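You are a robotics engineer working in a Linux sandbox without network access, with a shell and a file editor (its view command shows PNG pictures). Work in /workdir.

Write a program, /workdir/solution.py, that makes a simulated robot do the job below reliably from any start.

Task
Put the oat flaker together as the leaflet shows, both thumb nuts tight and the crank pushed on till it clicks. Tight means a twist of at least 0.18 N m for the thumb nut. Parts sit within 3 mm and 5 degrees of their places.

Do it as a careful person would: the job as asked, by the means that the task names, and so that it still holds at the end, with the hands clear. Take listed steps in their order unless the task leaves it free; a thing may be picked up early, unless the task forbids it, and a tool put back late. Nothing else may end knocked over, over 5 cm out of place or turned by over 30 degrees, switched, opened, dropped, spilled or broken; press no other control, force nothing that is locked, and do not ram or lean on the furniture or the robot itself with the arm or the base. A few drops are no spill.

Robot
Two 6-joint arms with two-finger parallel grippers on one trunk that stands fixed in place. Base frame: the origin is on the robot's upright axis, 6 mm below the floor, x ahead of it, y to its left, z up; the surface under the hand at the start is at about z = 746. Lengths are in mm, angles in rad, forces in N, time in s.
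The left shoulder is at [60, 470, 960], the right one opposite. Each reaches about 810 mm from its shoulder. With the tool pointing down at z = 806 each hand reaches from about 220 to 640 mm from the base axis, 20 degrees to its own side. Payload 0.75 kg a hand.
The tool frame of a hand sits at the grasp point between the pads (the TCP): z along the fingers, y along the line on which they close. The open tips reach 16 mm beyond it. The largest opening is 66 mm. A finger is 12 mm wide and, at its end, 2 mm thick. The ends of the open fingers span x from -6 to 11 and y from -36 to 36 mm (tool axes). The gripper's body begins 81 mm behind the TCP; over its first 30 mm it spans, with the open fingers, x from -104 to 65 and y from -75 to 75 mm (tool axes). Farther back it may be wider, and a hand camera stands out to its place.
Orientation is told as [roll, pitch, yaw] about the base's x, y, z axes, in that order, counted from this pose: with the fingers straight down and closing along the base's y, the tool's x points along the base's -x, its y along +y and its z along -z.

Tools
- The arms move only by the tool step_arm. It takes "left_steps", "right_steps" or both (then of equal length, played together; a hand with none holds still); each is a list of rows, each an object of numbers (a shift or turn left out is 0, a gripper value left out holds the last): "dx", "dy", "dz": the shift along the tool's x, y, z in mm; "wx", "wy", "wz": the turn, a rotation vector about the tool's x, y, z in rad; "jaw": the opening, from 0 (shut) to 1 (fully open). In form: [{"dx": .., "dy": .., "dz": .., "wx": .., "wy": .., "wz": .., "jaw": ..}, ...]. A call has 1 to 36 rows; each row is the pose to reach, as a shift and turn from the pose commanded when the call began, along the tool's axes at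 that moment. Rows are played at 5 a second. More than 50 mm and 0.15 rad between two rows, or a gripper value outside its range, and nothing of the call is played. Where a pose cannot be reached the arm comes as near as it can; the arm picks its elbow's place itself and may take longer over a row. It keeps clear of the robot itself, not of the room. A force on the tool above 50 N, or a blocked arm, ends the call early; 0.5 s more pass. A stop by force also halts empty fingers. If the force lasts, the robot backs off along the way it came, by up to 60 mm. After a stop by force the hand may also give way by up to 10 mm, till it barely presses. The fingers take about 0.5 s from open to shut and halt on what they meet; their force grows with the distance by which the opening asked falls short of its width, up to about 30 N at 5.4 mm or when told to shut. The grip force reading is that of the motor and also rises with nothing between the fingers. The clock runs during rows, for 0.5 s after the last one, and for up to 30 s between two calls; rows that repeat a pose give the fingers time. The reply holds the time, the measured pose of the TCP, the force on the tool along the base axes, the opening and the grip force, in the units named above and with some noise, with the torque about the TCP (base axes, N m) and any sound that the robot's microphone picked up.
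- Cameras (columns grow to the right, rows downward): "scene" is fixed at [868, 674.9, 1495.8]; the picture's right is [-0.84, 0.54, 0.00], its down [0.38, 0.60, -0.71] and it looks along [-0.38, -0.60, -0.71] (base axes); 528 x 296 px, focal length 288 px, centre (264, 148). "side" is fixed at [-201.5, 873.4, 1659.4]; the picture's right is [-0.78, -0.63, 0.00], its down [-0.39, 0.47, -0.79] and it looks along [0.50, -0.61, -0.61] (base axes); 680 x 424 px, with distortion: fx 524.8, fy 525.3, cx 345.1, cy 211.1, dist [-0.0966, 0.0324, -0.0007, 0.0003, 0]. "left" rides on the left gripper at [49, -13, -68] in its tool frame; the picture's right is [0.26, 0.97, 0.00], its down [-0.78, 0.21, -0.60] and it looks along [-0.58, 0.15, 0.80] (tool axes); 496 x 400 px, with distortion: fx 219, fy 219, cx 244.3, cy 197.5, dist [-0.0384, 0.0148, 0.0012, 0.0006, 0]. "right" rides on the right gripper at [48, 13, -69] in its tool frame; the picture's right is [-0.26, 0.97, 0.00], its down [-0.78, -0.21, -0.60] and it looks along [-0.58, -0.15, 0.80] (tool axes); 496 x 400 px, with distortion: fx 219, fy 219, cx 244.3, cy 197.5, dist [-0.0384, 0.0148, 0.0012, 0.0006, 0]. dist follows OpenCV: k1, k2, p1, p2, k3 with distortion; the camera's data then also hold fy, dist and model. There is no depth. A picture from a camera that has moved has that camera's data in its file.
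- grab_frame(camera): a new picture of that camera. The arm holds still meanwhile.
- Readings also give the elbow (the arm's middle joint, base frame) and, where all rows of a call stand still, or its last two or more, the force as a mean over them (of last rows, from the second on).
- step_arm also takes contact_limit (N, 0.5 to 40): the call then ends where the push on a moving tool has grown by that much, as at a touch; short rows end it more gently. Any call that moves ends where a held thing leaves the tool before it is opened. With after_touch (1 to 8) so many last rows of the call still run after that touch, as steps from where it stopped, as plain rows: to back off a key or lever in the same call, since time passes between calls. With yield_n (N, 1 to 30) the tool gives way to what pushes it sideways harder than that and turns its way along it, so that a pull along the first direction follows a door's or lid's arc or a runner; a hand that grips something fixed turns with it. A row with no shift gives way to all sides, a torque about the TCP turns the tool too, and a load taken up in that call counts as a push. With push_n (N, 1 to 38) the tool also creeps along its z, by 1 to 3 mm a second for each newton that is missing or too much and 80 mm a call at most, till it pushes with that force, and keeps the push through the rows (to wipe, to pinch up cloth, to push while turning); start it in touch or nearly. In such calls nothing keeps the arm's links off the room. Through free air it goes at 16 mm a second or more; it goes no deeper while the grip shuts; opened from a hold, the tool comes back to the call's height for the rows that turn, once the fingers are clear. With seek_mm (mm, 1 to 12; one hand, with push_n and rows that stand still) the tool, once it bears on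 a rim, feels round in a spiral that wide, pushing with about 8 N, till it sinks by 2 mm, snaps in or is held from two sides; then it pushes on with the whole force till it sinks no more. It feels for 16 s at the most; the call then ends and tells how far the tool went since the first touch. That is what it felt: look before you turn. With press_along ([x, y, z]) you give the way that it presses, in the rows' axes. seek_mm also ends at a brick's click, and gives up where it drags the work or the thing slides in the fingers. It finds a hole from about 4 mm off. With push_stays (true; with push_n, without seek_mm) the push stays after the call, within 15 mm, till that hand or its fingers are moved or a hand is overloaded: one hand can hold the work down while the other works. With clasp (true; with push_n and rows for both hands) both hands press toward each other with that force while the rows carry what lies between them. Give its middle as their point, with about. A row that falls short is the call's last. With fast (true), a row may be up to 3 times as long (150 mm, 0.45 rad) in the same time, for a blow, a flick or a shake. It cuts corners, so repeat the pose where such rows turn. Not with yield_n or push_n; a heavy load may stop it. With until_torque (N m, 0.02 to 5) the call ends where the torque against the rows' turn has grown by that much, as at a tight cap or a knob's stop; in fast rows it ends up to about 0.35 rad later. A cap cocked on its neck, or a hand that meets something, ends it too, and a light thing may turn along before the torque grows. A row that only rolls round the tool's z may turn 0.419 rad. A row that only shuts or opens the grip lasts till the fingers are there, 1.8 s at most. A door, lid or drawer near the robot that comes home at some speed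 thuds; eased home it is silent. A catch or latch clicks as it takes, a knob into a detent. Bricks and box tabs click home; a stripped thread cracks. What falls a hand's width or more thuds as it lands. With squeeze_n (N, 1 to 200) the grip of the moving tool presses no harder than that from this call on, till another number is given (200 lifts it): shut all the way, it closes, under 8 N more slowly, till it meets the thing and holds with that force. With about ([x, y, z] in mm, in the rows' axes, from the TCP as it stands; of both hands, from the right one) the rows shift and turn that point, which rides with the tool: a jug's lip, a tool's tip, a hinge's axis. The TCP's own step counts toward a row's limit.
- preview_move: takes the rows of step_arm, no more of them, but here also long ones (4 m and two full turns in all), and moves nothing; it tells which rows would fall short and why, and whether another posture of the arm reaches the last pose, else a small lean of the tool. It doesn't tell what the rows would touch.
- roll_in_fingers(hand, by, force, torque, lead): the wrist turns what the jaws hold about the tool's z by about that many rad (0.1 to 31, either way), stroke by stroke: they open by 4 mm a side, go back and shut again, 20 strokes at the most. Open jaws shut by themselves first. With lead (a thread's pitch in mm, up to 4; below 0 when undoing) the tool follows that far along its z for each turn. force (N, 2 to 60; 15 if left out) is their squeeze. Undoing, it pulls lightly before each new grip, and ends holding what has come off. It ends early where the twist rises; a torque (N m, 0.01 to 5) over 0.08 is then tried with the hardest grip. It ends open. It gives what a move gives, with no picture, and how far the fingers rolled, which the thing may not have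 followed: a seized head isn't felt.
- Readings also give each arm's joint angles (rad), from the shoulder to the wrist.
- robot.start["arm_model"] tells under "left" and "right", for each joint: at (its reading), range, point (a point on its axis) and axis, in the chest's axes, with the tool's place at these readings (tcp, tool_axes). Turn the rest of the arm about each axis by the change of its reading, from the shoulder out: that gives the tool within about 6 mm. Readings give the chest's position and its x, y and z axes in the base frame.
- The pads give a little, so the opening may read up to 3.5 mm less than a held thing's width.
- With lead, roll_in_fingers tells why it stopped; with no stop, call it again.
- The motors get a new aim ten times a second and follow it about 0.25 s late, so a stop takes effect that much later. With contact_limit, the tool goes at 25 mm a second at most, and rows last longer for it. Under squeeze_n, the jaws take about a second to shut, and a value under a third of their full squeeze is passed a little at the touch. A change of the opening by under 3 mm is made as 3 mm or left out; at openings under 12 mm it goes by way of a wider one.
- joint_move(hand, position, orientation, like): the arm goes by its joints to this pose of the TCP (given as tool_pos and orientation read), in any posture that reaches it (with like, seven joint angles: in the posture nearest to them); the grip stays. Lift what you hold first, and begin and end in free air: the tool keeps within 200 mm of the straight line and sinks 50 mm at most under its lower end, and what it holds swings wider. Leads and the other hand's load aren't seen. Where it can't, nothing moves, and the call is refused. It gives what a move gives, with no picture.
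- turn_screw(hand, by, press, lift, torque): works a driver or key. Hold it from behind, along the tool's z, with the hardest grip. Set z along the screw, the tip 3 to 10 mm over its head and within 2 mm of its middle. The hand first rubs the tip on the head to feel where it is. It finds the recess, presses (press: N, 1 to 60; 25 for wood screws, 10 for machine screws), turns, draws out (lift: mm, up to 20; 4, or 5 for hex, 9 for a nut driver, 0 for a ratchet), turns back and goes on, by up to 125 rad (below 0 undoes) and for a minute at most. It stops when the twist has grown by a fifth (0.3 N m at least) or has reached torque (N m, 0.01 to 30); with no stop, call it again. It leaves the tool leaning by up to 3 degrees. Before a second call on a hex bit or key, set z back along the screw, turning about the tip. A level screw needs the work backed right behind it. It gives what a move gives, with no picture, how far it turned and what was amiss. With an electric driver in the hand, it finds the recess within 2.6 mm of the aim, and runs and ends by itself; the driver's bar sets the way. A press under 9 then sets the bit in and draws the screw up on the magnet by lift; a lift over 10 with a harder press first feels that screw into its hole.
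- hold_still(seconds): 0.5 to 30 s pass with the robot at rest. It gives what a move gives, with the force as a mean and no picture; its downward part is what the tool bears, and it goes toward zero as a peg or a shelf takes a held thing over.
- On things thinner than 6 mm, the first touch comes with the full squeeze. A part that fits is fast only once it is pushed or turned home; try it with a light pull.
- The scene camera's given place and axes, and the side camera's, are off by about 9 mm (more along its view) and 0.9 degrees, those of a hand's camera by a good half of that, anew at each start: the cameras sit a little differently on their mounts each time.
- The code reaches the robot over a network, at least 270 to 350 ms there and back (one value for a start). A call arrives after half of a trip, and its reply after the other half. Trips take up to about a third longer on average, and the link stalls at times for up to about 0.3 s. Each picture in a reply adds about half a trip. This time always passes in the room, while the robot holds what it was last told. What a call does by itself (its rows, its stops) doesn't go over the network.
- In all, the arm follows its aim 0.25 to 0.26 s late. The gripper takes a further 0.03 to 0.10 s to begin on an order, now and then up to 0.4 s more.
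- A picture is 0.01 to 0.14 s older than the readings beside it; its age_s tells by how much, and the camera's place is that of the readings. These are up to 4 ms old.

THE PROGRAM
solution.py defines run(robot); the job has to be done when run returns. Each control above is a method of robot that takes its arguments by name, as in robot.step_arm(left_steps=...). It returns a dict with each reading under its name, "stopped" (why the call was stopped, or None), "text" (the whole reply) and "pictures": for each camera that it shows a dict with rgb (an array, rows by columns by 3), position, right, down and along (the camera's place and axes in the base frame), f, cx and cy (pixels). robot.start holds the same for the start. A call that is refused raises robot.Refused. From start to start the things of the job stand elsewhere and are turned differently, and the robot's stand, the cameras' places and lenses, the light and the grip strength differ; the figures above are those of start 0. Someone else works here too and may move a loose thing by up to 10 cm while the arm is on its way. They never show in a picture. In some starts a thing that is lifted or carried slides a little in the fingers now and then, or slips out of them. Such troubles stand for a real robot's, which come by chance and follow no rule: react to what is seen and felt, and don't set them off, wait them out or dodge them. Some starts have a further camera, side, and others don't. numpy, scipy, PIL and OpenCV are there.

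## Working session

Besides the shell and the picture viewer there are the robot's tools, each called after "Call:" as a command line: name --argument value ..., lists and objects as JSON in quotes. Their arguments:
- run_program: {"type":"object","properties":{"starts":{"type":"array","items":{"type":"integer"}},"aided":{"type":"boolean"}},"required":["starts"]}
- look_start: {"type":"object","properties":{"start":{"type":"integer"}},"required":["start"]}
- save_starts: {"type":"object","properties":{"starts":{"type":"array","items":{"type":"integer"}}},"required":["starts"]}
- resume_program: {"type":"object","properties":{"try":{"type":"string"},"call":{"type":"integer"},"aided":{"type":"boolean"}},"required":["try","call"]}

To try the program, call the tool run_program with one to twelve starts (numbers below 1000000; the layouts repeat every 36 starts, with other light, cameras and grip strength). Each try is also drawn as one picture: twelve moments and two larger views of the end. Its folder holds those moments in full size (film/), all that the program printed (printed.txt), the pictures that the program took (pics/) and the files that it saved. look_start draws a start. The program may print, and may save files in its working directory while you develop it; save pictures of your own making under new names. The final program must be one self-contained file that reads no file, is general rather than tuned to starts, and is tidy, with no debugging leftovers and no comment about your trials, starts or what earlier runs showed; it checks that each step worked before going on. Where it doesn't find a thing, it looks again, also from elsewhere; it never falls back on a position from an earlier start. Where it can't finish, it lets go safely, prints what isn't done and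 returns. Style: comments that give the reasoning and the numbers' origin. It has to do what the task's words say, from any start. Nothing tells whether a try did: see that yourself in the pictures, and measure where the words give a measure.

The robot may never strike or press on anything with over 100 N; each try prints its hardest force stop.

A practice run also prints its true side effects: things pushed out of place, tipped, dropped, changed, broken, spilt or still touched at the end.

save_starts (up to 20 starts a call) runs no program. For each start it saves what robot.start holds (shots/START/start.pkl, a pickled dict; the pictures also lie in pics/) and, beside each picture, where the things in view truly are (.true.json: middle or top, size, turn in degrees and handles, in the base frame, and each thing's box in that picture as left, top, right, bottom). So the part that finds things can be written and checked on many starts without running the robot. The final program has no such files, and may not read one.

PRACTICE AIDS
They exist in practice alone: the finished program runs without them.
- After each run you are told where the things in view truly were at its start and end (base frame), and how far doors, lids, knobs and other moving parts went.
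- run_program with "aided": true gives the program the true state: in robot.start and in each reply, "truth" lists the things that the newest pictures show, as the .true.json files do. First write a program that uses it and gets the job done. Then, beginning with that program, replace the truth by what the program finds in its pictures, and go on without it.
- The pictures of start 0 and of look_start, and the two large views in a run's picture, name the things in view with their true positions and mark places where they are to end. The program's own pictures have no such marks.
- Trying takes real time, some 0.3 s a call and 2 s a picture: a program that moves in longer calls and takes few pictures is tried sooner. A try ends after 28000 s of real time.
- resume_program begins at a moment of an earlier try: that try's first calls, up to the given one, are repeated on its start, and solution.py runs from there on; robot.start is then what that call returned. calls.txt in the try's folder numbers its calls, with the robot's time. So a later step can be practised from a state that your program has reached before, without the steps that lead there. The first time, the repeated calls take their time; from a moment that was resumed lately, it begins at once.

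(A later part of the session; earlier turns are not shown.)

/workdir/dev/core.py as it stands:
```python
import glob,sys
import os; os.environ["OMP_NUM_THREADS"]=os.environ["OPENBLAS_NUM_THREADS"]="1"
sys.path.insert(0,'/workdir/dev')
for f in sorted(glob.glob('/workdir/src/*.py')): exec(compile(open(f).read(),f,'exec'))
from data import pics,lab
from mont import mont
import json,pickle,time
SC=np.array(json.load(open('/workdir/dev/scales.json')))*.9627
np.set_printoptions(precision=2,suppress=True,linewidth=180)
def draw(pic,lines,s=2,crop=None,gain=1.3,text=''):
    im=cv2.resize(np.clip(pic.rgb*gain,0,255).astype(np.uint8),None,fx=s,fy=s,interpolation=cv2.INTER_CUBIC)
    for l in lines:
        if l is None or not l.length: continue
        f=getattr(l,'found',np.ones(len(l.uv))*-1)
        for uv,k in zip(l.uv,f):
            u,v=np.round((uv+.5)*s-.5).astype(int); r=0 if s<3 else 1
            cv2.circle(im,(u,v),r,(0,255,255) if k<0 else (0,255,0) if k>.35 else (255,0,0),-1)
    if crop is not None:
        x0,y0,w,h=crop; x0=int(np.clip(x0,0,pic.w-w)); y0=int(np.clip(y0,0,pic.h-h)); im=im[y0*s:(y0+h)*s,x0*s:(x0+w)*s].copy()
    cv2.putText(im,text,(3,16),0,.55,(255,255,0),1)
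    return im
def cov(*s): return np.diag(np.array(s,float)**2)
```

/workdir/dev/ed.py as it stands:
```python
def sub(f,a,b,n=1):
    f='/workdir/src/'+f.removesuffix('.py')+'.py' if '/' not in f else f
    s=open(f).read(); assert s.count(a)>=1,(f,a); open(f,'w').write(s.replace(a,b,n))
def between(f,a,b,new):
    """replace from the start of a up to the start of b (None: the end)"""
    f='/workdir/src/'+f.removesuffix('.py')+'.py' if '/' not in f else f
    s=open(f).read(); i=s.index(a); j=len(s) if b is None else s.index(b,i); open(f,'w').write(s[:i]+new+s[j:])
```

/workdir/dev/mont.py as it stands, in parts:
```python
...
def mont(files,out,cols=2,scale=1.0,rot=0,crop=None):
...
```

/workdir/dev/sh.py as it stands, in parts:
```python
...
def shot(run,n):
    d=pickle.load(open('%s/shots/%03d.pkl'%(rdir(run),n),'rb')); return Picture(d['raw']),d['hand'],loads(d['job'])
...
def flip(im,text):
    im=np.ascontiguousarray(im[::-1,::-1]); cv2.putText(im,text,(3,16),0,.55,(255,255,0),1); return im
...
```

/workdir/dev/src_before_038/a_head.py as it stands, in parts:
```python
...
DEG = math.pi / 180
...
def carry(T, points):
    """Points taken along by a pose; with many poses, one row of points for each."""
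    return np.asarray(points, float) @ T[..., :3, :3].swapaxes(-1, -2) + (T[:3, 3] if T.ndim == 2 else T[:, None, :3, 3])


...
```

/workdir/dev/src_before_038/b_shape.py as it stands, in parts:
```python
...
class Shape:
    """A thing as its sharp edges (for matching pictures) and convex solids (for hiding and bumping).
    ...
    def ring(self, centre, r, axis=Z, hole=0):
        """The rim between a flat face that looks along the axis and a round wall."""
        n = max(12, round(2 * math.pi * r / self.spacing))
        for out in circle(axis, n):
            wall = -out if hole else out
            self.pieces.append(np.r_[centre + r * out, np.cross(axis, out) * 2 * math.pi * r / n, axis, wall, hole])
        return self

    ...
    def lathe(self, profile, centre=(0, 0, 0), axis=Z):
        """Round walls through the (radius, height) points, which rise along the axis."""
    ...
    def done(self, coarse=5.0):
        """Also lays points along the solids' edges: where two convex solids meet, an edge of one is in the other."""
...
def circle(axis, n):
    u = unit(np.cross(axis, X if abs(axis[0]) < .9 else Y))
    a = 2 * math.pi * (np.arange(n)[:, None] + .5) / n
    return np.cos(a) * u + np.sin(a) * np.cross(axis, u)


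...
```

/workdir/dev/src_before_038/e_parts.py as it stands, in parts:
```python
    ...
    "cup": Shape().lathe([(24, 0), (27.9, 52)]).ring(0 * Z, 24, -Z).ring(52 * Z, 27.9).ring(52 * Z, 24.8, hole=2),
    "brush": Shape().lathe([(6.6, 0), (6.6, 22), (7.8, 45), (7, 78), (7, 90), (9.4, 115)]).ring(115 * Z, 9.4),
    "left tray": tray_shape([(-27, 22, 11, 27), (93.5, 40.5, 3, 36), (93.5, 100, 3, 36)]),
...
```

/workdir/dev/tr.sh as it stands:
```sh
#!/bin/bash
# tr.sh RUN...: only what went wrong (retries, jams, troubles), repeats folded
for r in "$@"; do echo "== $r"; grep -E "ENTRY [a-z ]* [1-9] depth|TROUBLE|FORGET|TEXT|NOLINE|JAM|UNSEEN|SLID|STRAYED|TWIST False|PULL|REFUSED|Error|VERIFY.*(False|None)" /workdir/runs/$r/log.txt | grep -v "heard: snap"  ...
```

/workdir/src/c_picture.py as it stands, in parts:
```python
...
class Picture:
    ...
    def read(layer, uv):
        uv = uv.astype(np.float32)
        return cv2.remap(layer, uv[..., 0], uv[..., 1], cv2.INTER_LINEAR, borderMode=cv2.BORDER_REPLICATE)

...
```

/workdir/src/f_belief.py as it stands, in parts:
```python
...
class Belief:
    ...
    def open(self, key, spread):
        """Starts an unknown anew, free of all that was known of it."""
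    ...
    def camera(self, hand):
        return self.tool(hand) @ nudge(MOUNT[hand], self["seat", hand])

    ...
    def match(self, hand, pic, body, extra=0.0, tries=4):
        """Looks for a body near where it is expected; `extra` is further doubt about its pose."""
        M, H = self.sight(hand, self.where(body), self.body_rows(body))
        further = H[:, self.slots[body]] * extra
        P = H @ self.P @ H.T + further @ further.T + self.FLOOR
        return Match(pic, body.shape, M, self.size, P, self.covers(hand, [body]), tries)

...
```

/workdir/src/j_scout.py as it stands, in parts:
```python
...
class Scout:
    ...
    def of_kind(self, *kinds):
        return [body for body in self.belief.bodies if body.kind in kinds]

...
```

View /workdir/dev/m.png

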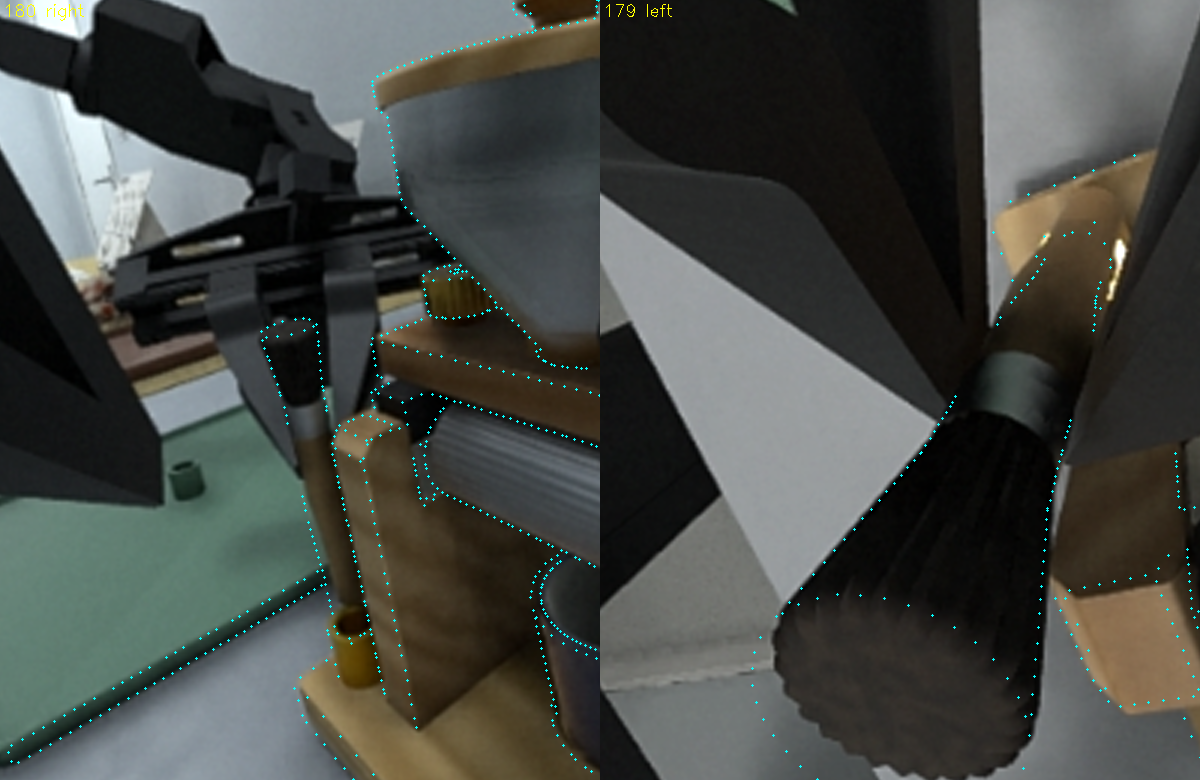

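```bash
cd /workdir; sed -n 12,108p src/b_shape.py; for r in 23 24 25 27; do grep -A12 "TAKE brush" runs/037_start$r/log.txt | grep -c PIC; awk '/TAKE brush/{f=1} f&&/PIC|brush\* /' runs/037_start$r/log.txt | cut -c1-110 | sed -n 3,9p; done
```

```text
    def __init__(self, spacing=1.5):
        self.spacing = spacing
        self.pieces, self.barrels, self.corners = [], [], []

    def line(self, a, b, n1, n2, hole=0):
        a, b = np.asarray(a, float), np.asarray(b, float)
        n = max(1, round(np.linalg.norm(b - a) / self.spacing))
        for i in range(n):
            self.pieces.append(np.r_[a + (b - a) * (i + .5) / n, (b - a) / n, n1, n2, hole])
        return self

    def ring(self, centre, r, axis=Z, hole=0):
        """The rim between a flat face that looks along the axis and a round wall."""
        n = max(12, round(2 * math.pi * r / self.spacing))
        for out in circle(axis, n):
            wall = -out if hole else out
            self.pieces.append(np.r_[centre + r * out, np.cross(axis, out) * 2 * math.pi * r / n, axis, wall, hole])
        return self

    def solid(self, points):
        self.corners.append(np.array(points, float))
        return self

    def box(self, xs, ys, zs):
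        return self.solid(list(itertools.product(xs, ys, zs)))

    def prism(self, outline, u, v, lo, hi):
        """The edges of a counter-clockwise outline in the (u, v) plane, drawn out along u x v."""
        w = np.cross(u, v)
        p = [a * u + b * v for a, b in outline]
        out = [unit(np.cross(b - a, w)) for a, b in zip(p, p[1:] + p[:1])]
        for i, (a, b) in enumerate(zip(p, p[1:] + p[:1])):
            self.line(a + lo * w, b + lo * w, -w, out[i]).line(a + hi * w, b + hi * w, w, out[i])
            if out[i] @ out[i - 1] < .85:
                self.line(a + lo * w, a + hi * w, out[i], out[i - 1])
        return self

    def lathe(self, profile, centre=(0, 0, 0), axis=Z):
        """Round walls through the (radius, height) points, which rise along the axis."""
        ends = [(np.asarray(centre) + h * axis, r) for r, h in profile]
        for (a, ra), (b, rb) in zip(ends, ends[1:]):
            if np.linalg.norm(b - a) > .01:
                self.barrels.append((a, b, ra, rb))
                self.solid(np.r_[a + ra * circle(axis, 14), b + rb * circle(axis, 14)])
        return self

    def done(self, coarse=5.0):
        """Also lays points along the solids' edges: where two convex solids meet, an edge of one is in the other."""
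        self.edges = np.array(self.pieces).reshape(-1, 13)
        hulls = [ConvexHull(c) for c in self.corners]
        planes = [np.unique(h.equations.round(5), axis=0) for h in hulls]
        self.planes = np.concatenate(planes)
        self.starts = np.cumsum([0] + [len(p) for p in planes[:-1]])
        self.hull = np.concatenate(self.corners)
        self.low, self.high = self.hull.min(0), self.hull.max(0)
        self.middle = (self.low + self.high) / 2
        self.radius = np.linalg.norm(self.hull - self.middle, axis=1).max()
        bones = []
        for h in hulls:
            for face, corner in itertools.product(range(len(h.simplices)), range(3)):
                other = h.neighbors[face, corner]
                if other > face and h.equations[face, :3] @ h.equations[other, :3] < .999:
                    a, b = h.points[np.delete(h.simplices[face], corner)]
                    bones.append(np.linspace(a, b, 2 + int(np.linalg.norm(b - a) / coarse)))
        points = np.random.default_rng(0).uniform(self.low, self.high, (2000, 3))
        self.filling = points[self.distance(points) < -.5][:100]
        bones = np.concatenate([self.hull, self.filling[:20]] + bones)
        self.bones = bones[np.unique(np.round(bones / (.5 * coarse)), axis=0, return_index=True)[1]]
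        return self

    def seen_from(self, eye):
        """Middles, runs and weights of the edges that face the eye, and the way to their lighter side if known."""
        e = self.edges
        to_eye = unit(eye - e[:, :3])
        f1, f2 = (e[:, 6:9] * to_eye).sum(1), (e[:, 9:12] * to_eye).sum(1)
        low, high = np.minimum(f1, f2), np.maximum(f1, f2)
        # a fold beside a face seen nearly edge-on melts into the outline next to it
        weight = np.where(low <= 0, 1.0, np.clip((low - .08) * 4, 0, .6))
        weight[e[:, 12] > 0] = 1.5
        keep = np.where(e[:, 12] > 0, f1 > .12, high > 0) & (weight > 0)
        rows = [np.c_[e[:, :6], weight, -e[:, 9:12] * (e[:, 12:] == 1)][keep]]
        for a, b, ra, rb in self.barrels:
            length = np.linalg.norm(b - a)
            axis, slope = (b - a) / length, (rb - ra) / length
            along = (eye - a) @ axis
            side = eye - a - along * axis
            c = (ra + slope * along) / (np.linalg.norm(side) + 1e-9)
            if abs(c) < .97:
                n = max(1, round(length / self.spacing))
                t = (np.arange(n)[:, None] + .5) / n
                for sign in (1, -1):
                    out = c * unit(side) + sign * math.sqrt(1 - c * c) * np.cross(axis, unit(side))
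                    run = b - a + (rb - ra) * out
                    rows.append(np.c_[a + ra * out + t * run, np.tile(np.r_[run / n, 1, 0, 0, 0], (n, 1))])
        e = np.concatenate(rows)
        return e[:, :3], e[:, 3:6], e[:, 6], e[:, 7:]

2
 850 2190.0 PIC 179 left
 850 2190.0   match brush* share 0.69 len 285 seen 0.59 sur 1.2 [-1.24 -0.47  0.26] [-0.24  1.74  0.03]
 854 2201.3 PIC 180 left
 854 2201.3   match brush* share 0.52 len 312 seen 0.63 sur 2.2 [-1.33  1.43  0.26] [-0.66 -1.25  0.12]
 855 2201.3 PIC 181 right
 855 2201.3   match brush* share 0.69 len 112 seen 0.51 sur 3.3 [-1.56  1.14 -0.49] [ 2.13  2.8  -0.04]
 863 2219.9 PIC 182 left
2
 919 2496.3 PIC 232 left
 919 2496.3   match brush* share 0.74 len 507 seen 0.92 sur 1.2 [-0.84 -0.71 -0.09] [-1.07  1.8  -0.13]
 923 2510.5 PIC 233 left
 923 2510.5   match brush* share 0.59 len 515 seen 0.92 sur 0.9 [-0.5   0.87 -0.26] [0.42 0.23 0.  ]
 924 2510.5 PIC 234 right
 924 2510.5   match brush* share 0.71 len 175 seen 0.66 sur 2.7 [-0.4   0.96 -0.27] [1.05 0.72 0.13]
 935 2536.1 PIC 235 left
2
 744 1925.0 PIC 182 left
 744 1925.0   match brush* share 0.71 len 420 seen 0.91 sur 2.2 [-2.22 -1.22  0.63] [-1.2   2.31  0.21]
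 748 1936.7 PIC 183 left
 748 1936.7   match brush* share 0.61 len 430 seen 0.92 sur 1.3 [-0.83  1.34 -0.33] [ 0.42  0.16 -0.01]
 749 1936.7 PIC 184 right
 749 1936.7   match brush* share 0.67 len 122 seen 0.58 sur 2.1 [-0.87  1.17  0.17] [0.86 0.71 0.2 ]
 758 1957.2 PIC 185 left
2
 844 2283.0 PIC 190 left
 844 2283.0   match brush* share 0.63 len 450 seen 0.93 sur 2.1 [-2.53  0.08  0.48] [0.2  2.16 0.19]
 848 2296.7 PIC 191 left
 848 2296.7   match brush* share 0.50 len 462 seen 0.94 sur 0.8 [-0.11  0.07 -0.17] [-1.15 -0.6   0.02]
 848 2296.7   match brush* share 0.50 len 462 seen 0.94 sur 0.5 [-0.22  0.25 -0.15] [-1.06 -0.54 -0.01]
 848 2296.7   match brush* share 0.50 len 465 seen 0.94 sur 0.1 [-0.14  0.12 -0.14] [-1.15 -0.6   0.01]
 848 2296.7   match brush* share 0.50 len 465 seen 0.94 sur 0.2 [ 0.16 -0.38 -0.14] [-1.53 -0.74  2.57]
```

```bash
cd /workdir/dev; cat > t50.py <<'EOF'
from sh import *
import re
core.LOG=lambda *a:0
def band(s,centre,r):
    n=round(2*math.pi*r/s.spacing)
    for out in circle(Z,n): s.pieces.append(np.r_[centre+r*out,np.cross(Z,out)*2*math.pi*r/n,out,out,0])
    return s
def brush(a=78,b=90,top=115,rt=9.4,bands=True,r0=6.6):
    s=Shape().lathe([(r0, 0), (r0, 22), (7.8, 45), (7, a), (7, b), (rt, top)]).ring(top * Z, rt)
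    if bands: band(band(s,a*Z,7),b*Z,7).ring(0*Z,r0,-Z)
    return s.done()
cases=[]
for r in sorted(glob.glob('/workdir/runs/03[37]_*')):
    L=open(r+'/log.txt').read().split('TAKE brush')
    if len(L)<2: continue
    for m in re.finditer(r'PIC (\d+) (\w+)\n.*TRUTH flaker brush \[(.*?)\] yaw (\S+) tilt (\S+)','TAKE'.join(L[1:])):
        pic,h,job=shot(r,int(m[1])); b=job.scout.of_kind('brush')
        if b and b[0].hand: cases.append((r[-11:],int(m[1]),pic,h,job.belief,b[0],np.array(eval(m[3])),float(m[5])))
def test(s,show=False):
    out=[];ims=[]
    for r,n,pic,h,B,b,c,tilt in cases:
        b.shape=s; m=B.match(h,pic,b,(3,1,3,.05,.1,.05),tries=8); T=B.camera(h)@m.T
        out.append([h=='left',m.share,math.acos(T[2,2])/DEG-tilt,*(carry(T,57.5*Z*B.size)-c)])
        if show and h=='left' and len(ims)<8 and (len(out)%5==1 or '18' in r): ims.append(flip(draw(pic,[m.line],2,(110,0,200,260)),r+' %d'%n))
    if show: mont(ims,'m.png',4)
    o=np.array(out); return o[o[:,0]==1,1].mean(),o[o[:,0]==0,1].mean(),o[:,2:].mean(0),o[:,2:].std(0)
if __name__=='__main__':
    print(len(cases),test(brush(bands=False)))
    for k in (dict(a=76),dict(a=80),dict(b=88),dict(b=92),dict(b=94),dict(top=113),dict(top=117),dict(rt=9),dict(rt=9.8)): print(k,test(brush(**k)))
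    print(test(brush(),True))
EOF
python t50.py
```

```text
48 (np.float64(0.662135907930602), np.float64(0.7259350584359459), array([ 0.32,  0.89, -1.09,  0.35]), array([1.57, 2.74, 3.21, 1.59]))
{'a': 76} (np.float64(0.6270033816886326), np.float64(0.6896363246367729), array([-0.16,  1.02, -0.94,  0.31]), array([1.17, 2.79, 3.26, 1.44]))
{'a': 80} (np.float64(0.6201387080702565), np.float64(0.6929106043130633), array([-0.14,  0.98, -0.99,  0.26]), array([1.29, 2.77, 3.15, 1.38]))
{'b': 88} (np.float64(0.6004148713787543), np.float64(0.68263717483866), array([-0.12,  0.9 , -0.92,  0.29]), array([1.56, 2.79, 3.33, 1.5 ]))
{'b': 92} (np.float64(0.6204328812784368), np.float64(0.6831513399593676), array([ 0.09,  0.91, -0.91,  0.38]), array([1.26, 2.79, 3.3 , 1.85]))
{'b': 94} (np.float64(0.6079815535526363), np.float64(0.6794437778603459), array([-0.04,  1.04, -0.9 ,  0.3 ]), array([1.24, 2.78, 3.27, 1.48]))
{'top': 113} (np.float64(0.6114030782415043), np.float64(0.6869373384727918), array([-0.13,  0.41, -0.96,  0.71]), array([1.09, 2.71, 3.31, 1.91]))
{'top': 117} (np.float64(0.5950629662279674), np.float64(0.6865948133761348), array([ 0.1 ,  1.  , -1.  , -0.69]), array([1.74, 2.96, 3.68, 1.98]))
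{'rt': 9} (np.float64(0.5926888215706885), np.float64(0.6944141545124879), array([-0.34,  1.1 , -0.74,  0.35]), array([1.64, 2.68, 2.6 , 1.5 ]))
{'rt': 9.8} (np.float64(0.6496278983079552), np.float64(0.6959689179378087), array([-0.1 ,  1.08, -0.89,  0.31]), array([0.8 , 2.72, 3.05, 1.69]))
(np.float64(0.6347136814541129), np.float64(0.6892810308241218), array([-0.12,  1.1 , -0.95,  0.47]), array([1.12, 2.72, 3.24, 1.83]))
```

View /workdir/dev/m.png

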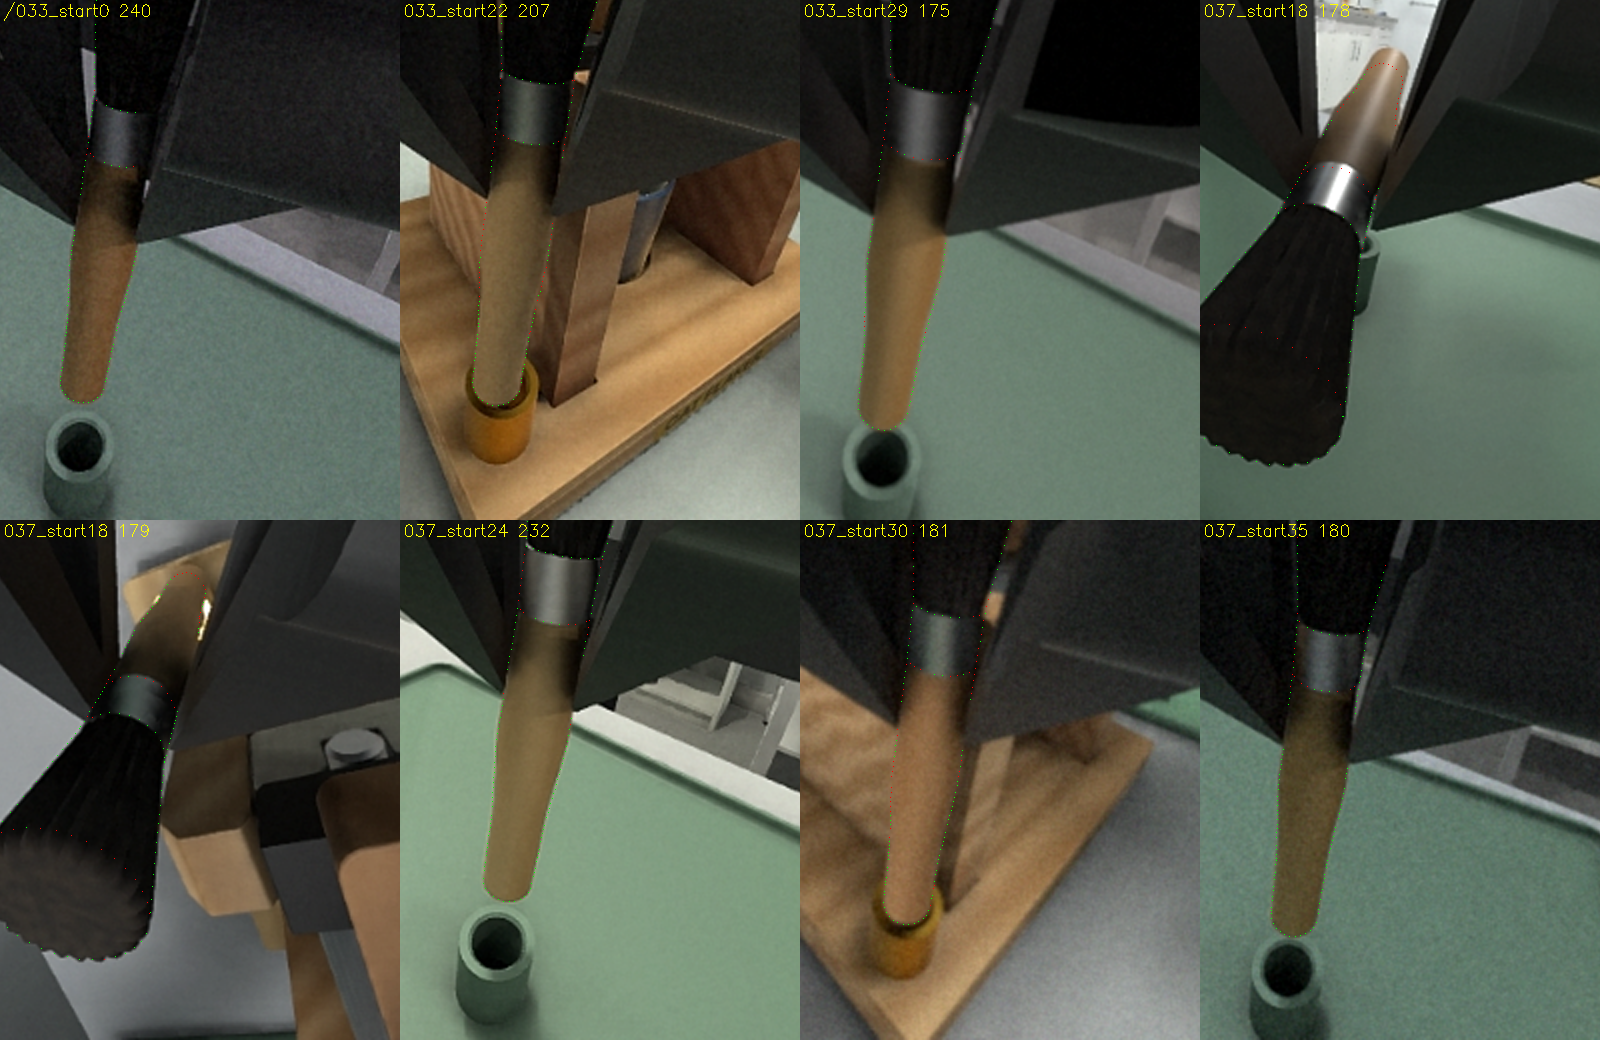

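```bash
cd /workdir/dev; python - <<'EOF'
from t50 import *
for k in (dict(rt=10),dict(rt=10.3),dict(rt=10,top=114),dict(rt=10,r0=6.4),dict(rt=10,r0=6.8)): print(k,test(brush(**k)))
EOF
cat ../src/n_nut.py ../src/o_crank.py
```

```text
{'rt': 10} (np.float64(0.6546121161391268), np.float64(0.6937196491074706), array([-0.06,  1.08, -0.92,  0.37]), array([0.75, 2.6 , 2.93, 1.65]))
{'rt': 10.3} (np.float64(0.6430079440457281), np.float64(0.7011419921148867), array([ 0.04,  1.12, -0.85,  0.24]), array([1.13, 2.69, 3.11, 1.73]))
{'rt': 10, 'top': 114} (np.float64(0.6414459485557822), np.float64(0.6994406073586933), array([-0.08,  0.61, -0.91,  0.8 ]), array([0.92, 2.56, 3.23, 1.89]))
{'rt': 10, 'r0': 6.4} (np.float64(0.6457375087917805), np.float64(0.7131555715321378), array([-0.05,  0.98, -0.84,  0.4 ]), array([0.71, 2.64, 2.96, 1.72]))
{'rt': 10, 'r0': 6.8} (np.float64(0.6412800602302715), np.float64(0.6709139372284946), array([-0.  ,  1.17, -0.86,  0.29]), array([0.92, 2.66, 3.06, 1.72]))
# ---------------------------------------------------------------- the thumb nuts

class Spanner:
    """Runs a nut down its rod and tightens it, in strokes about the rod.

    Mostly the rod is too far off for an upright hand, so the hand leans and swings round it.
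    With the full squeeze, a tight nut may turn the whole flaker on the table.  So the nut is run
    down with a light squeeze, at which the pads slip first, and tightened in very short strokes.
    """

    TIGHT = .18  # N m
    LIGHT = 12  # N: the pads then slip at 0.1 to 0.3 N m
    FEWEST, MOST = 4.7, 8.0  # the turns that a thread may take

    def __init__(self, fitter, step):
        self.fitter, self.scout, self.belief, self.step, self.body = fitter, fitter.scout, fitter.belief, step, step.body
        sweeps = [(self.sweep(arm, tilt), tilt, arm) for arm in fitter.arms.values() for tilt in np.arange(0, 61, 7.5) * DEG]
        self.axes, self.tilt, self.arm = max(sweeps, key=lambda s: len(s[0]) * (1 - s[1] / 3))
        if len(self.axes) < 5:
            raise NoWay(f"no hand can turn the {step.name}")
        self.width, self.friction = 25 * self.belief.size, []
        self.at = self.middle = len(self.axes) // 2

    @property
    def height(self):
        return max(0.0, THREAD - self.step.turns)

    def tools(self, axes, sink=0.0):
        head = carry(self.step.place(self.scout), (self.height + 12 * self.belief.size - sink) * Z)
        return np.array([pose(head - R @ PAD, R) for R in axes])

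    def sweep(self, arm, tilt):
        """The tool's axes, 10 degrees apart, along the longest clockwise stroke with that lean."""
        heading = arm.heading(self.body.T[:3, 3])
        axes = np.array([leaning(heading - a * DEG, tilt) for a in range(-140, 141, 10)])
        tools, middle = self.tools(axes), len(axes) // 2
        fine = (strain(arm.hand, tools) < 2.2) & np.isfinite(strain(arm.hand, withdrawn(tools[middle], 55)))
        # where the wrist is nearly straight, or a joint at the end of its range, the arm would have to flip over
        fine &= np.abs(np.gradient(joints_for(arm.hand, tools), axis=0)).max(1) < .4
        if fine.any():
            fine[fine] = arm.room.clearance(arm.hand, tools[fine], 40, but=[self.body, self.scout.base], alone=True) > 1
        first, last = middle - np.argmin(np.r_[fine[middle::-1], 0]), middle + np.argmin(np.r_[fine[middle:], 0])
        return axes[first + 1:last]

    def swing(self, to, opening, sink=0.0):
        """Sets the fingers and swings the hand; gives the torque on it about the rod, as the last joint feels it."""
        arm, marks = self.arm, np.linspace(self.at, to, abs(to - self.at) + 1).round().astype(int)
        path = arm.path_through(self.tools(self.axes[marks], sink))
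        if path is None:
            raise NoWay(f"the {arm.hand} arm can't swing round the {self.step.name}")
        wait, arm.opening, self.at = 2 * (opening != arm.opening), opening, to
        reply = arm.follow(path, 20, free=bool(opening), rest=1, wait=wait)
        if not opening and abs(arm.width - self.width) > 5:
            raise Trouble(f"the fingers have lost the {self.step.name}")
        return -(reply[arm.hand + "_moment"] @ arm.tool[:3, 2]) / math.cos(self.tilt)

    def back(self, to, look):
        """Swings back with open fingers, which tells the wrist's own friction."""
        self.friction.append(-self.swing(to, self.width + 12))
        if look:
            self.scout.glance(self.arm)
            self.scout.confirm()
            self.arm.approach(self.tools(self.axes)[to], 2)

    def turn(self, to, squeeze):
        """Turns the nut and gives the twist that is felt.  At first a light push helps the thread to take."""
        turns, self.arm.squeeze = (to - self.at) / 36, squeeze
        self.belief.jolt(self.scout.flaker, (.5, .5, .05, .0005, .0005, .006))
        twist = self.swing(to, 0, 2 if self.height > 3 else .3) - np.mean(self.friction)
        self.step.turns += turns
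        LOG('STROKE', 'turns %.2f twist %.2f friction %.2f' % (self.step.turns, twist, self.friction[-1]), squeeze)
        return twist

    def run_down(self, snug):
        """Turns lightly till that twist is felt three times running, or the thread must be used up."""
        last, twists = len(self.axes) - 1, [0, 0, 0]
        while self.step.turns < self.MOST and min(twists[-3:]) < snug:
            # pads that slip a long way roll off the nut, so near the end the strokes are short
            short = self.step.turns + last / 36 > self.FEWEST
            self.back(self.middle - 2 if short else 0, len(self.friction) % 5 == 0)
            twists.append(self.turn(self.middle + 2 if short else last, self.LIGHT) * short)

    def tighten(self):
        """Says whether the twist was felt, or was seen to turn the flaker, which takes over 0.3 N m.

        A leaning hand's reading is off by up to 0.3 N m, so it only counts for much once the thread is used up.
        """
        twists, yaw = [], yaw_of(self.scout.base.T)
        doubt = .3 * math.tan(self.tilt) * (self.step.turns < self.MOST)
        self.back(self.middle, True)
        # the nut has twelve flats, so of three strokes begun 10 degrees apart one holds best
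        for begin in (1, -1, 0) * 3:
            twists.append(self.turn(self.at + 1, Arm.FULL))
            self.belief.jolt(self.scout.flaker, (2, 2, .05, .0005, .0005, .06))
            self.back(self.middle + begin, True)
            felt = np.mean(sorted(twists)[-2:]) - doubt
            if yaw - yaw_of(self.scout.base.T) > 3 * DEG or len(twists) > 3 and felt > self.TIGHT + .14:
                return True
        return felt > self.TIGHT + .03

    def run(self):
        """Says whether the nut is known to be tight."""
        arm = self.arm
        self.fitter.arms[OTHER[arm.hand]].park()
        arm.opening = self.width + 12
        arm.travel(withdrawn(self.tools(self.axes)[self.middle], 30))
        self.scout.glance(arm)
        self.scout.confirm()
        arm.slide(self.tools(self.axes)[self.middle], 6)
        try:
            for snug in (.08, np.inf):
                self.run_down(snug)
                if tight := self.tighten():
                    break
        finally:
            arm.squeeze = Arm.FULL
        arm.withdraw()
        self.belief.jolt(self.scout.flaker, (2, 2, .05, .0005, .0005, .04))
        return tight


# ---------------------------------------------------------------- the crank

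class Press:
    """Pushes the crank on till it clicks; before that it would fall off if it were let go.

    That takes more than the loose base stands, so the shut left fingers hold against the shaft's other end.
    """

    LEAD = 3.0  # N, by which the left hand pushes harder: the roller slides at 2 and the base at about 12

    def __init__(self, guide):
        self.guide, self.scout, self.stands = guide, guide.scout, {}
        self.left, self.right = (guide.fitter.arms[hand] for hand in ("left", "right"))

    @property
    def axis(self):
        return self.scout.base.T[:3, 1]

    @property
    def clicked(self):
        return any(sound in self.right.heard for sound in ("snap", "click"))

    def brace(self):
        """Sets the upper edge of the left fingertips against the shaft, which barely stands out of its block."""
        arm, scout, yaw = self.left, self.scout, yaw_of(self.scout.base.T)

        def tool(R, back):
            return pose(scout.on_base((-SEAT_X, ROD_Y + 9, AXLE_Z + 1.5)) + back * self.axis - R @ TIP_NEAR, R)

        axes = np.array([leaning(yaw - turn * DEG, tilt * DEG)
                         for turn in (105, 90, 75, 60, 45) for tilt in (45, 55, 65, 75, 85)])
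        near, far = (np.array([tool(R, back) for R in axes]) for back in (5, 25))
        costs = np.maximum(strain(arm.hand, near), strain(arm.hand, far)) + 2 * axes[:, :, 2] @ self.axis
        costs[arm.room.clearance(arm.hand, near, 0, but=scout.of_kind("long roller"), cap=3) < 1.5] = np.inf
        if costs.min() == np.inf:
            raise NoWay("the left hand can't reach the end of the long roller")
        R, arm.opening = axes[costs.argmin()], 0.0
        arm.travel(tool(R, 25))
        scout.glance(arm)
        scout.confirm()
        arm.approach(tool(R, 9), 1.5, across=self.axis)
        arm.slide(tool(R, -2), 2, free=False, rest=1)
        self.stands[arm] = pose(arm.tool[:3, 3] - self.axis, R)
        self.squeeze([1, 1])
        LOG('BRACE', arm.hand, gap(arm.tool, tool(R, 0))[:3], R[:, 2], costs.min())

    def squeeze(self, forces):
        """Presses along the shaft with one force for each row."""
        moves = {}
        for arm, T in self.stands.items():
            rest = arm.aims_for([joints_for(arm.hand, T)])[0][0]
            moves[arm] = [rest + arm.lead(self.axis * (force if arm is self.right else -force - self.LEAD)) for force in forces]
        list(moves)[-1].play(moves, fast=True)

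    def pulse(self, force):
        """Pushes briefly, as an arm that stays far behind its aim for 0.6 s counts as blocked."""
        self.stands[self.right] = pose(self.right.tool[:3, 3] + 1.5 * self.axis, self.guide.tool(0)[:3, :3])
        with contextlib.suppress(Stopped):
            self.squeeze([5, force, force, 4, 1])
        LOG('PRESS', force, self.clicked, self.guide.place, self.right.width, self.right.room.beside(self.right.tool[None], self.right.width, self.right.room.things(self.scout.of_kind("long roller")), 9))

    def run(self):
        guide, left = self.guide, self.left
        guide.fitter.offer(guide)
        self.brace()
        self.right.heard = ""
        guide.enter(guide.rims[0])
        guide.push(END_PLAY + 1)
        for force in range(8, 39, 3):
            if not self.clicked:
                self.pulse(force)
        left.slide(shifted(left.tool, 25 * self.axis), 6, free=False)
        left.park()
        self.scout.belief.jolt(self.scout.flaker, (2, 2, .1, .001, .001, .02))
        guide.fitter.check_load(self.right)
        if not self.clicked:
            guide.push(END_PLAY + 12)  # a light pull, in case the click wasn't heard
            LOG('PULL', guide.reached)
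            if guide.reached > END_PLAY + 2:
                raise Trouble("the crank doesn't click")
        # the roller is left in the middle of its play
        side = np.sign(guide.reached)
        for beyond in np.arange(0, 12, 1.5):
            if side * guide.reached > .6:
                guide.push(-side * beyond)
        LOG('SEAT', 'crank', 'height %.1f' % guide.reached)
```

```bash
cd /workdir/dev; cat > e3.py <<'EOF'
from ed import *
sub('b_shape','''    def solid(self, points):
''','''    def band(self, height, r):
        """A change of colour round an upright wall."""
        n = round(2 * math.pi * r / self.spacing)
        for out in circle(Z, n):
            self.pieces.append(np.r_[height * Z + r * out, np.cross(Z, out) * 2 * math.pi * r / n, out, out, 0])
        return self

    def solid(self, points):
''')
sub('e_parts','''Shape().lathe([(6.6, 0), (6.6, 22), (7.8, 45), (7, 78), (7, 90), (9.4, 115)]).ring(115 * Z, 9.4),''','''Shape().lathe([(6.5, 0), (6.5, 22), (7.8, 45), (7, 78), (7, 90), (10, 115)])
    .ring(115 * Z, 10).ring(0 * Z, 6.5, -Z).band(78, 7).band(90, 7),''')
EOF
python e3.py; cd ..; W=1500 dev/tr.sh 037_start24 037_start30 037_start16 037_start23 037_start25 037_start27 037_start31 037_start35
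```

```text
== 037_start24
260 FORGET block; 260 !no grip takes a block to its place; 809 UNSEEN hopper [None]; 
== 037_start30
306 JAM left clamp 9.26 3.00; 319 !the fingers closed to 0 mm on the clamp; 323 FORGET clamp; 323 !things are not where they were; 
== 037_start16
139 JAM right side 120.63 105.29; 386 JAM plate 8.08 0.00; 617 ENTRY right nut 1 9.6 of 8.1 aside 2.4; 635 !the fingers have lost the right nut; 636 NOLINE; 636 NOLINE; 637 VERIFY right nut None; 637 VERIFY right nut None; 640 VERIFY right nut False; 640 VERIFY right nut False; 643 FORGET nut; 643 !the right nut is not in its seat; 655 !the right arm can't go straight there; 668 UNSEEN nut [None]; 687 !the right arm can't go straight there; 
== 037_start23
225 JAM right block 41.62 22.73; 366 JAM right clamp 22.36 17.32; 371 JAM right clamp 9.03 3.00; 
== 037_start25
365 JAM left clamp 24.25 18.49; 
== 037_start27
218 FORGET block; 218 !things are not where they were; 
== 037_start31
886 UNSEEN crank [None]; 896 UNSEEN crank [None]; 
== 037_start35
170 JAM left block 41.66 33.78; 
```

```bash
cd /workdir; awk '$1>=313 && $1<=329' runs/037_start30/log.txt | grep -v "sighting\|match \(side\|plate\|base\|left tray\|brush\|nut\)\|TRUTH.*, 8[0-9][0-9].0\] yaw" | cut -c1-150; grep "BODY block" runs/037_start24/log.txt | head -2;  awk '$1>=245 && $1<=272' runs/037_start24/log.txt | grep "TAKE\|TRUTH\|FORGET\|TWINS" | cut -c1-120 | uniq -f2 | head -20;  awk '$1>=645 && $1<=690' runs/037_start16/log.txt | grep "TAKE\|TROUBLE\|NOLINE\|grip\|TRUTH" | grep -v "tilt 0 " | cut -c1-120| uniq -f2
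```

```text
 313  756.2 PIC 84 left
 313  756.2   TRUTH bearing clamp [508.0, 295.0, 749.0] yaw -90.00 tilt 0 [741.0, 756.0]
 313  756.2   match clamp share 0.87 len 170 seen 0.46 sur 0.6 [-0.06  1.47 -1.1 ] [ 0.42 -0.27 -0.03]
 313  756.2 VERIFY left clamp True up -1.0 aside 0.7 angle 0.5
 313  756.2 CHECKPOINT attempt right clamp cpu 73
 313  756.2 TAKE clamp left cost 4.6 tilt 0 w 17.0 spot [384.  93. 737.]
 314  765.4   move left v42 to [509.  292.  816.9] err [1.3 0.2 1.9] [ 0.  -0.1  0.2] w 47.6 F [0.7, -1.4, 3.0]
 315  765.4 PIC 85 left
 315  765.4   TRUTH bearing clamp [497.0, 242.0, 749.0] yaw -92.00 tilt 0 [741.0, 756.0]
 315  765.4   match clamp share 0.03 len 200 seen 0.60 sur 1.0 [-1.82 -1.16  0.69] [-0.03  0.06  0.35]
 315  765.4   match clamp share 0.28 len 252 seen 0.66 sur 3.5 [ -7.1  -26.55   1.7 ] [-0.03 -0.08 -2.73]
 315  765.4   match clamp share 0.03 len 197 seen 0.59 sur 0.6 [-1.66 -1.06  1.44] [-0.3   0.45  0.95]
 316  769.0   move left v6 to [508.5 291.9 782.6] err [0.7 0.2 0.7] [ 0.  -0.2  0.3] w 47.6 F [1.3, -1.2, 3.9]
 317  769.0 PIC 86 left
 317  769.0   TRUTH bearing clamp [490.0, 209.0, 749.0] yaw -92.00 tilt 0 [741.0, 756.0]
 317  769.0   match clamp share 0.03 len 247 seen 0.60 sur 0.7 [ 0.4  -0.52  0.73] [-0.03  0.14  0.63]
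 317  769.0   match clamp share 0.03 len 245 seen 0.59 sur 0.6 [ 0.4  -0.37  1.42] [-0.06  0.07  0.68]
 317  769.0   match clamp share 0.04 len 250 seen 0.60 sur 0.8 [ 0.11 -0.84  0.04] [-1.03  1.91  0.51]
 318  772.1   move left v6 to [508.1 292.1 760. ] err [0.3 0.3 0.1] [-0.1 -0.3  0.2] w 47.6 F [0.8, 0.2, 2.9]
 319  773.9   grip left 0.0 -> 0.0
 319  773.9 TWINS clamp 0 [-260, -218, -217] [0.3 0.3 0.3]
 319  773.9 TROUBLE the fingers closed to 0 mm on the clamp
 320  775.6   grip left 10.0 -> 10.1
 321  778.9   move left v6 to [506.9 292.3 813.6] err [ 0.1  0.  -0.2] [ 0.1  0.4 -0.1] w 10.1 F [0.5, 0.4, -5.0]
 321  778.9 CHECKPOINT attempt right clamp cpu 75
 321  778.9 TAKE clamp left cost 4.6 tilt 7 w 17.0 spot [384.  93. 736.]
 322  781.4   move left v42 to [511.8 292.  813. ] err [-1.   0.4 -2.2] [ 0.4 -0.1 -0.1] w 48.0 F [-11.4, 2.7, 2.0]
 323  781.4 PIC 87 left
 323  781.4   TRUTH bearing clamp [490.0, 209.0, 749.0] yaw -92.00 tilt 0 [741.0, 756.0]
 323  781.4   match clamp share 0.03 len 335 seen 0.91 sur 0.7 [ 1.88 -0.28 -0.29] [ 0.2  -0.42  3.85]
 323  781.4   match clamp share 0.03 len 332 seen 0.90 sur 0.7 [ 2.56 -0.07  0.76] [0.27 0.18 3.72]
 323  781.4   match clamp share 0.03 len 335 seen 0.91 sur 0.5 [ 1.62 -0.12 -0.74] [ 1.11 -0.48  3.92]
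 323  781.4 FORGET clamp
 323  781.4 TROUBLE things are not where they were
 323  781.4 CHECKPOINT attempt right clamp cpu 76
 324  788.9   move left v42 to [465.  303.3 955. ] err [ 1.5  2.  -0.2] [ 0.2  0.1 -0.1] w 65.9 F [7.8, -3.1, -0.9]
 325  788.9 PIC 88 left
 325  788.9   TRUTH bearing clamp [490.0, 209.0, 749.0] yaw -92.00 tilt 0 [741.0, 756.0]
 326  792.6   move left v42 to [477.9 255.7 954.8] err [ 0.5 -1.2 -0.4] [ 0.1 -0.1  0. ] w 65.9 F [-9.2, 7.4, -1.7]
 327  792.6 PIC 89 left
 327  792.6   TRUTH bearing clamp [490.0, 209.0, 749.0] yaw -92.00 tilt 0 [741.0, 756.0]
 327  792.6 TWINS clamp 0 [131, 35, 35] [1.25 1.25 1.25]
 327  792.6 TAKE clamp left cost 4.8 tilt 0 w 17.0 spot [384.  93. 736.]
 328  802.7   move left v42 to [489.8 207.  815.4] err [1.3 0.8 0.5] [ 0.2 -0.2  0.3] w 24.2 F [-6.1, 4.4, 1.3]
 329  802.7 PIC 90 left
 329  802.7   TRUTH bearing clamp [490.0, 209.0, 749.0] yaw -92.00 tilt 0 [741.0, 756.0]
 329  802.7   match clamp share 0.77 len 197 seen 0.59 sur 0.4 [-0.61 -0.07 -0.48] [ 0.02 -0.28  0.29]
  73  223.2 BODY block [546.8  52.3 746.3] yaw -3 tilt 0.3 
  73  223.2 BODY block [ 927.6 -268.7  739.8] yaw -50 tilt 179.4 
 245  629.7   TRUTH bearing block [629.0, 263.0, 741.0] yaw -173.00 tilt 0 [731.0, 751.0]
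 245  629.7   TRUTH bearing block [311.0, -90.0, 785.0] yaw -180.00 tilt 0 [775.0, 795.0]
 249  642.7   TRUTH bearing block [629.0, 263.0, 741.0] yaw -173.00 tilt 0 [731.0, 751.0]
 249  642.7   TRUTH bearing block [449.0, -94.0, 909.0] yaw 87.00 tilt 0 [898.0, 919.0]
 250  642.7   TRUTH bearing block [629.0, 263.0, 741.0] yaw -173.00 tilt 0 [731.0, 751.0]
 250  642.7   TRUTH bearing block [449.0, -94.0, 909.0] yaw 87.00 tilt 0 [898.0, 919.0]
 260  666.4   TRUTH bearing block [629.0, 263.0, 741.0] yaw -173.00 tilt 0 [731.0, 751.0]
 260  666.4   TRUTH bearing block [450.0, -94.0, 843.0] yaw 87.00 tilt 0 [833.0, 853.0]
 260  666.4 FORGET block
 263  676.4   TRUTH bearing block [629.0, 263.0, 741.0] yaw -173.00 tilt 0 [731.0, 751.0]
 263  676.4   TRUTH bearing block [450.0, -94.0, 843.0] yaw 87.00 tilt 0 [833.0, 853.0]
 265  679.9   TRUTH bearing block [629.0, 263.0, 741.0] yaw -173.00 tilt 0 [731.0, 751.0]
 265  679.9   TRUTH bearing block [450.0, -94.0, 843.0] yaw 87.00 tilt 0 [833.0, 853.0]
 267  693.1   TRUTH bearing block [629.0, 263.0, 741.0] yaw -173.00 tilt 0 [731.0, 751.0]
 267  693.1   TRUTH bearing block [450.0, -94.0, 843.0] yaw 87.00 tilt 0 [833.0, 853.0]
 269  697.3   TRUTH bearing block [629.0, 263.0, 741.0] yaw -173.00 tilt 0 [731.0, 751.0]
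 269  697.3   TRUTH bearing block [450.0, -94.0, 843.0] yaw 87.00 tilt 0 [833.0, 853.0]
 271  708.1   TRUTH bearing block [629.0, 263.0, 741.0] yaw -173.00 tilt 0 [731.0, 751.0]
 271  708.1   TRUTH bearing block [450.0, -94.0, 843.0] yaw 87.00 tilt 0 [833.0, 853.0]
 645 1736.5   TRUTH thumb nut [734.0, -237.0, 757.0] yaw -32.00 tilt 180 [748.0, 765.0]
 651 1749.0 TAKE nut right cost 9.4 tilt 45 w 23.0 spot [ 393. -301.  763.]
 653 1774.8   TRUTH thumb nut [734.0, -237.0, 757.0] yaw -32.00 tilt 180 [748.0, 765.0]
 655 1778.2    NOLINE [ 0.22  1.11  0.87  0.71  0.53 -0.99] [ 0.2   1.25  0.64  0.71  0.68 -1.06] [  7.69   3.31 -20.98 
 655 1778.2 TROUBLE the right arm can't go straight there
 656 1782.1 TAKE nut right cost 10.0 tilt 46 w 23.0 spot [ 393. -301.  763.]
 658 1806.0   TRUTH thumb nut [734.0, -237.0, 757.0] yaw -32.00 tilt 180 [748.0, 765.0]
 664 1816.9   grip right 0.0 -> 22.4
 666 1819.8   TRUTH thumb nut [730.0, -235.0, 796.0] yaw -31.00 tilt 179 [788.0, 805.0]
 668 1829.6   TRUTH thumb nut [386.0, -306.0, 797.0] yaw -1.00 tilt 90 [780.0, 814.0]
 671 1836.5   grip right 38.4 -> 38.4
 673 1839.7   TRUTH thumb nut [387.0, -304.0, 765.0] yaw 0.00 tilt 90 [749.0, 781.0]
 673 1839.7 TAKE nut right cost 1.1 tilt 37 w 23.0 spot None
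 675 1848.6   TRUTH thumb nut [387.0, -304.0, 765.0] yaw 0.00 tilt 90 [749.0, 781.0]
 680 1858.0   grip right 0.0 -> 22.7
 682 1860.8   TRUTH thumb nut [383.0, -302.0, 809.0] yaw 0.00 tilt 90 [793.0, 825.0]
 686 1874.8   TRUTH thumb nut [491.0, -117.0, 916.0] yaw -179.00 tilt 3 [907.0, 925.0]
 687 1874.8    NOLINE [ 0.36  0.77  1.13  0.99  1.42 -1.87] [0.38  nan  nan  nan  nan  nan] [ 1.17 -0.4   0.09  0.01  0.
 687 1874.8 TROUBLE the right arm can't go straight there
```

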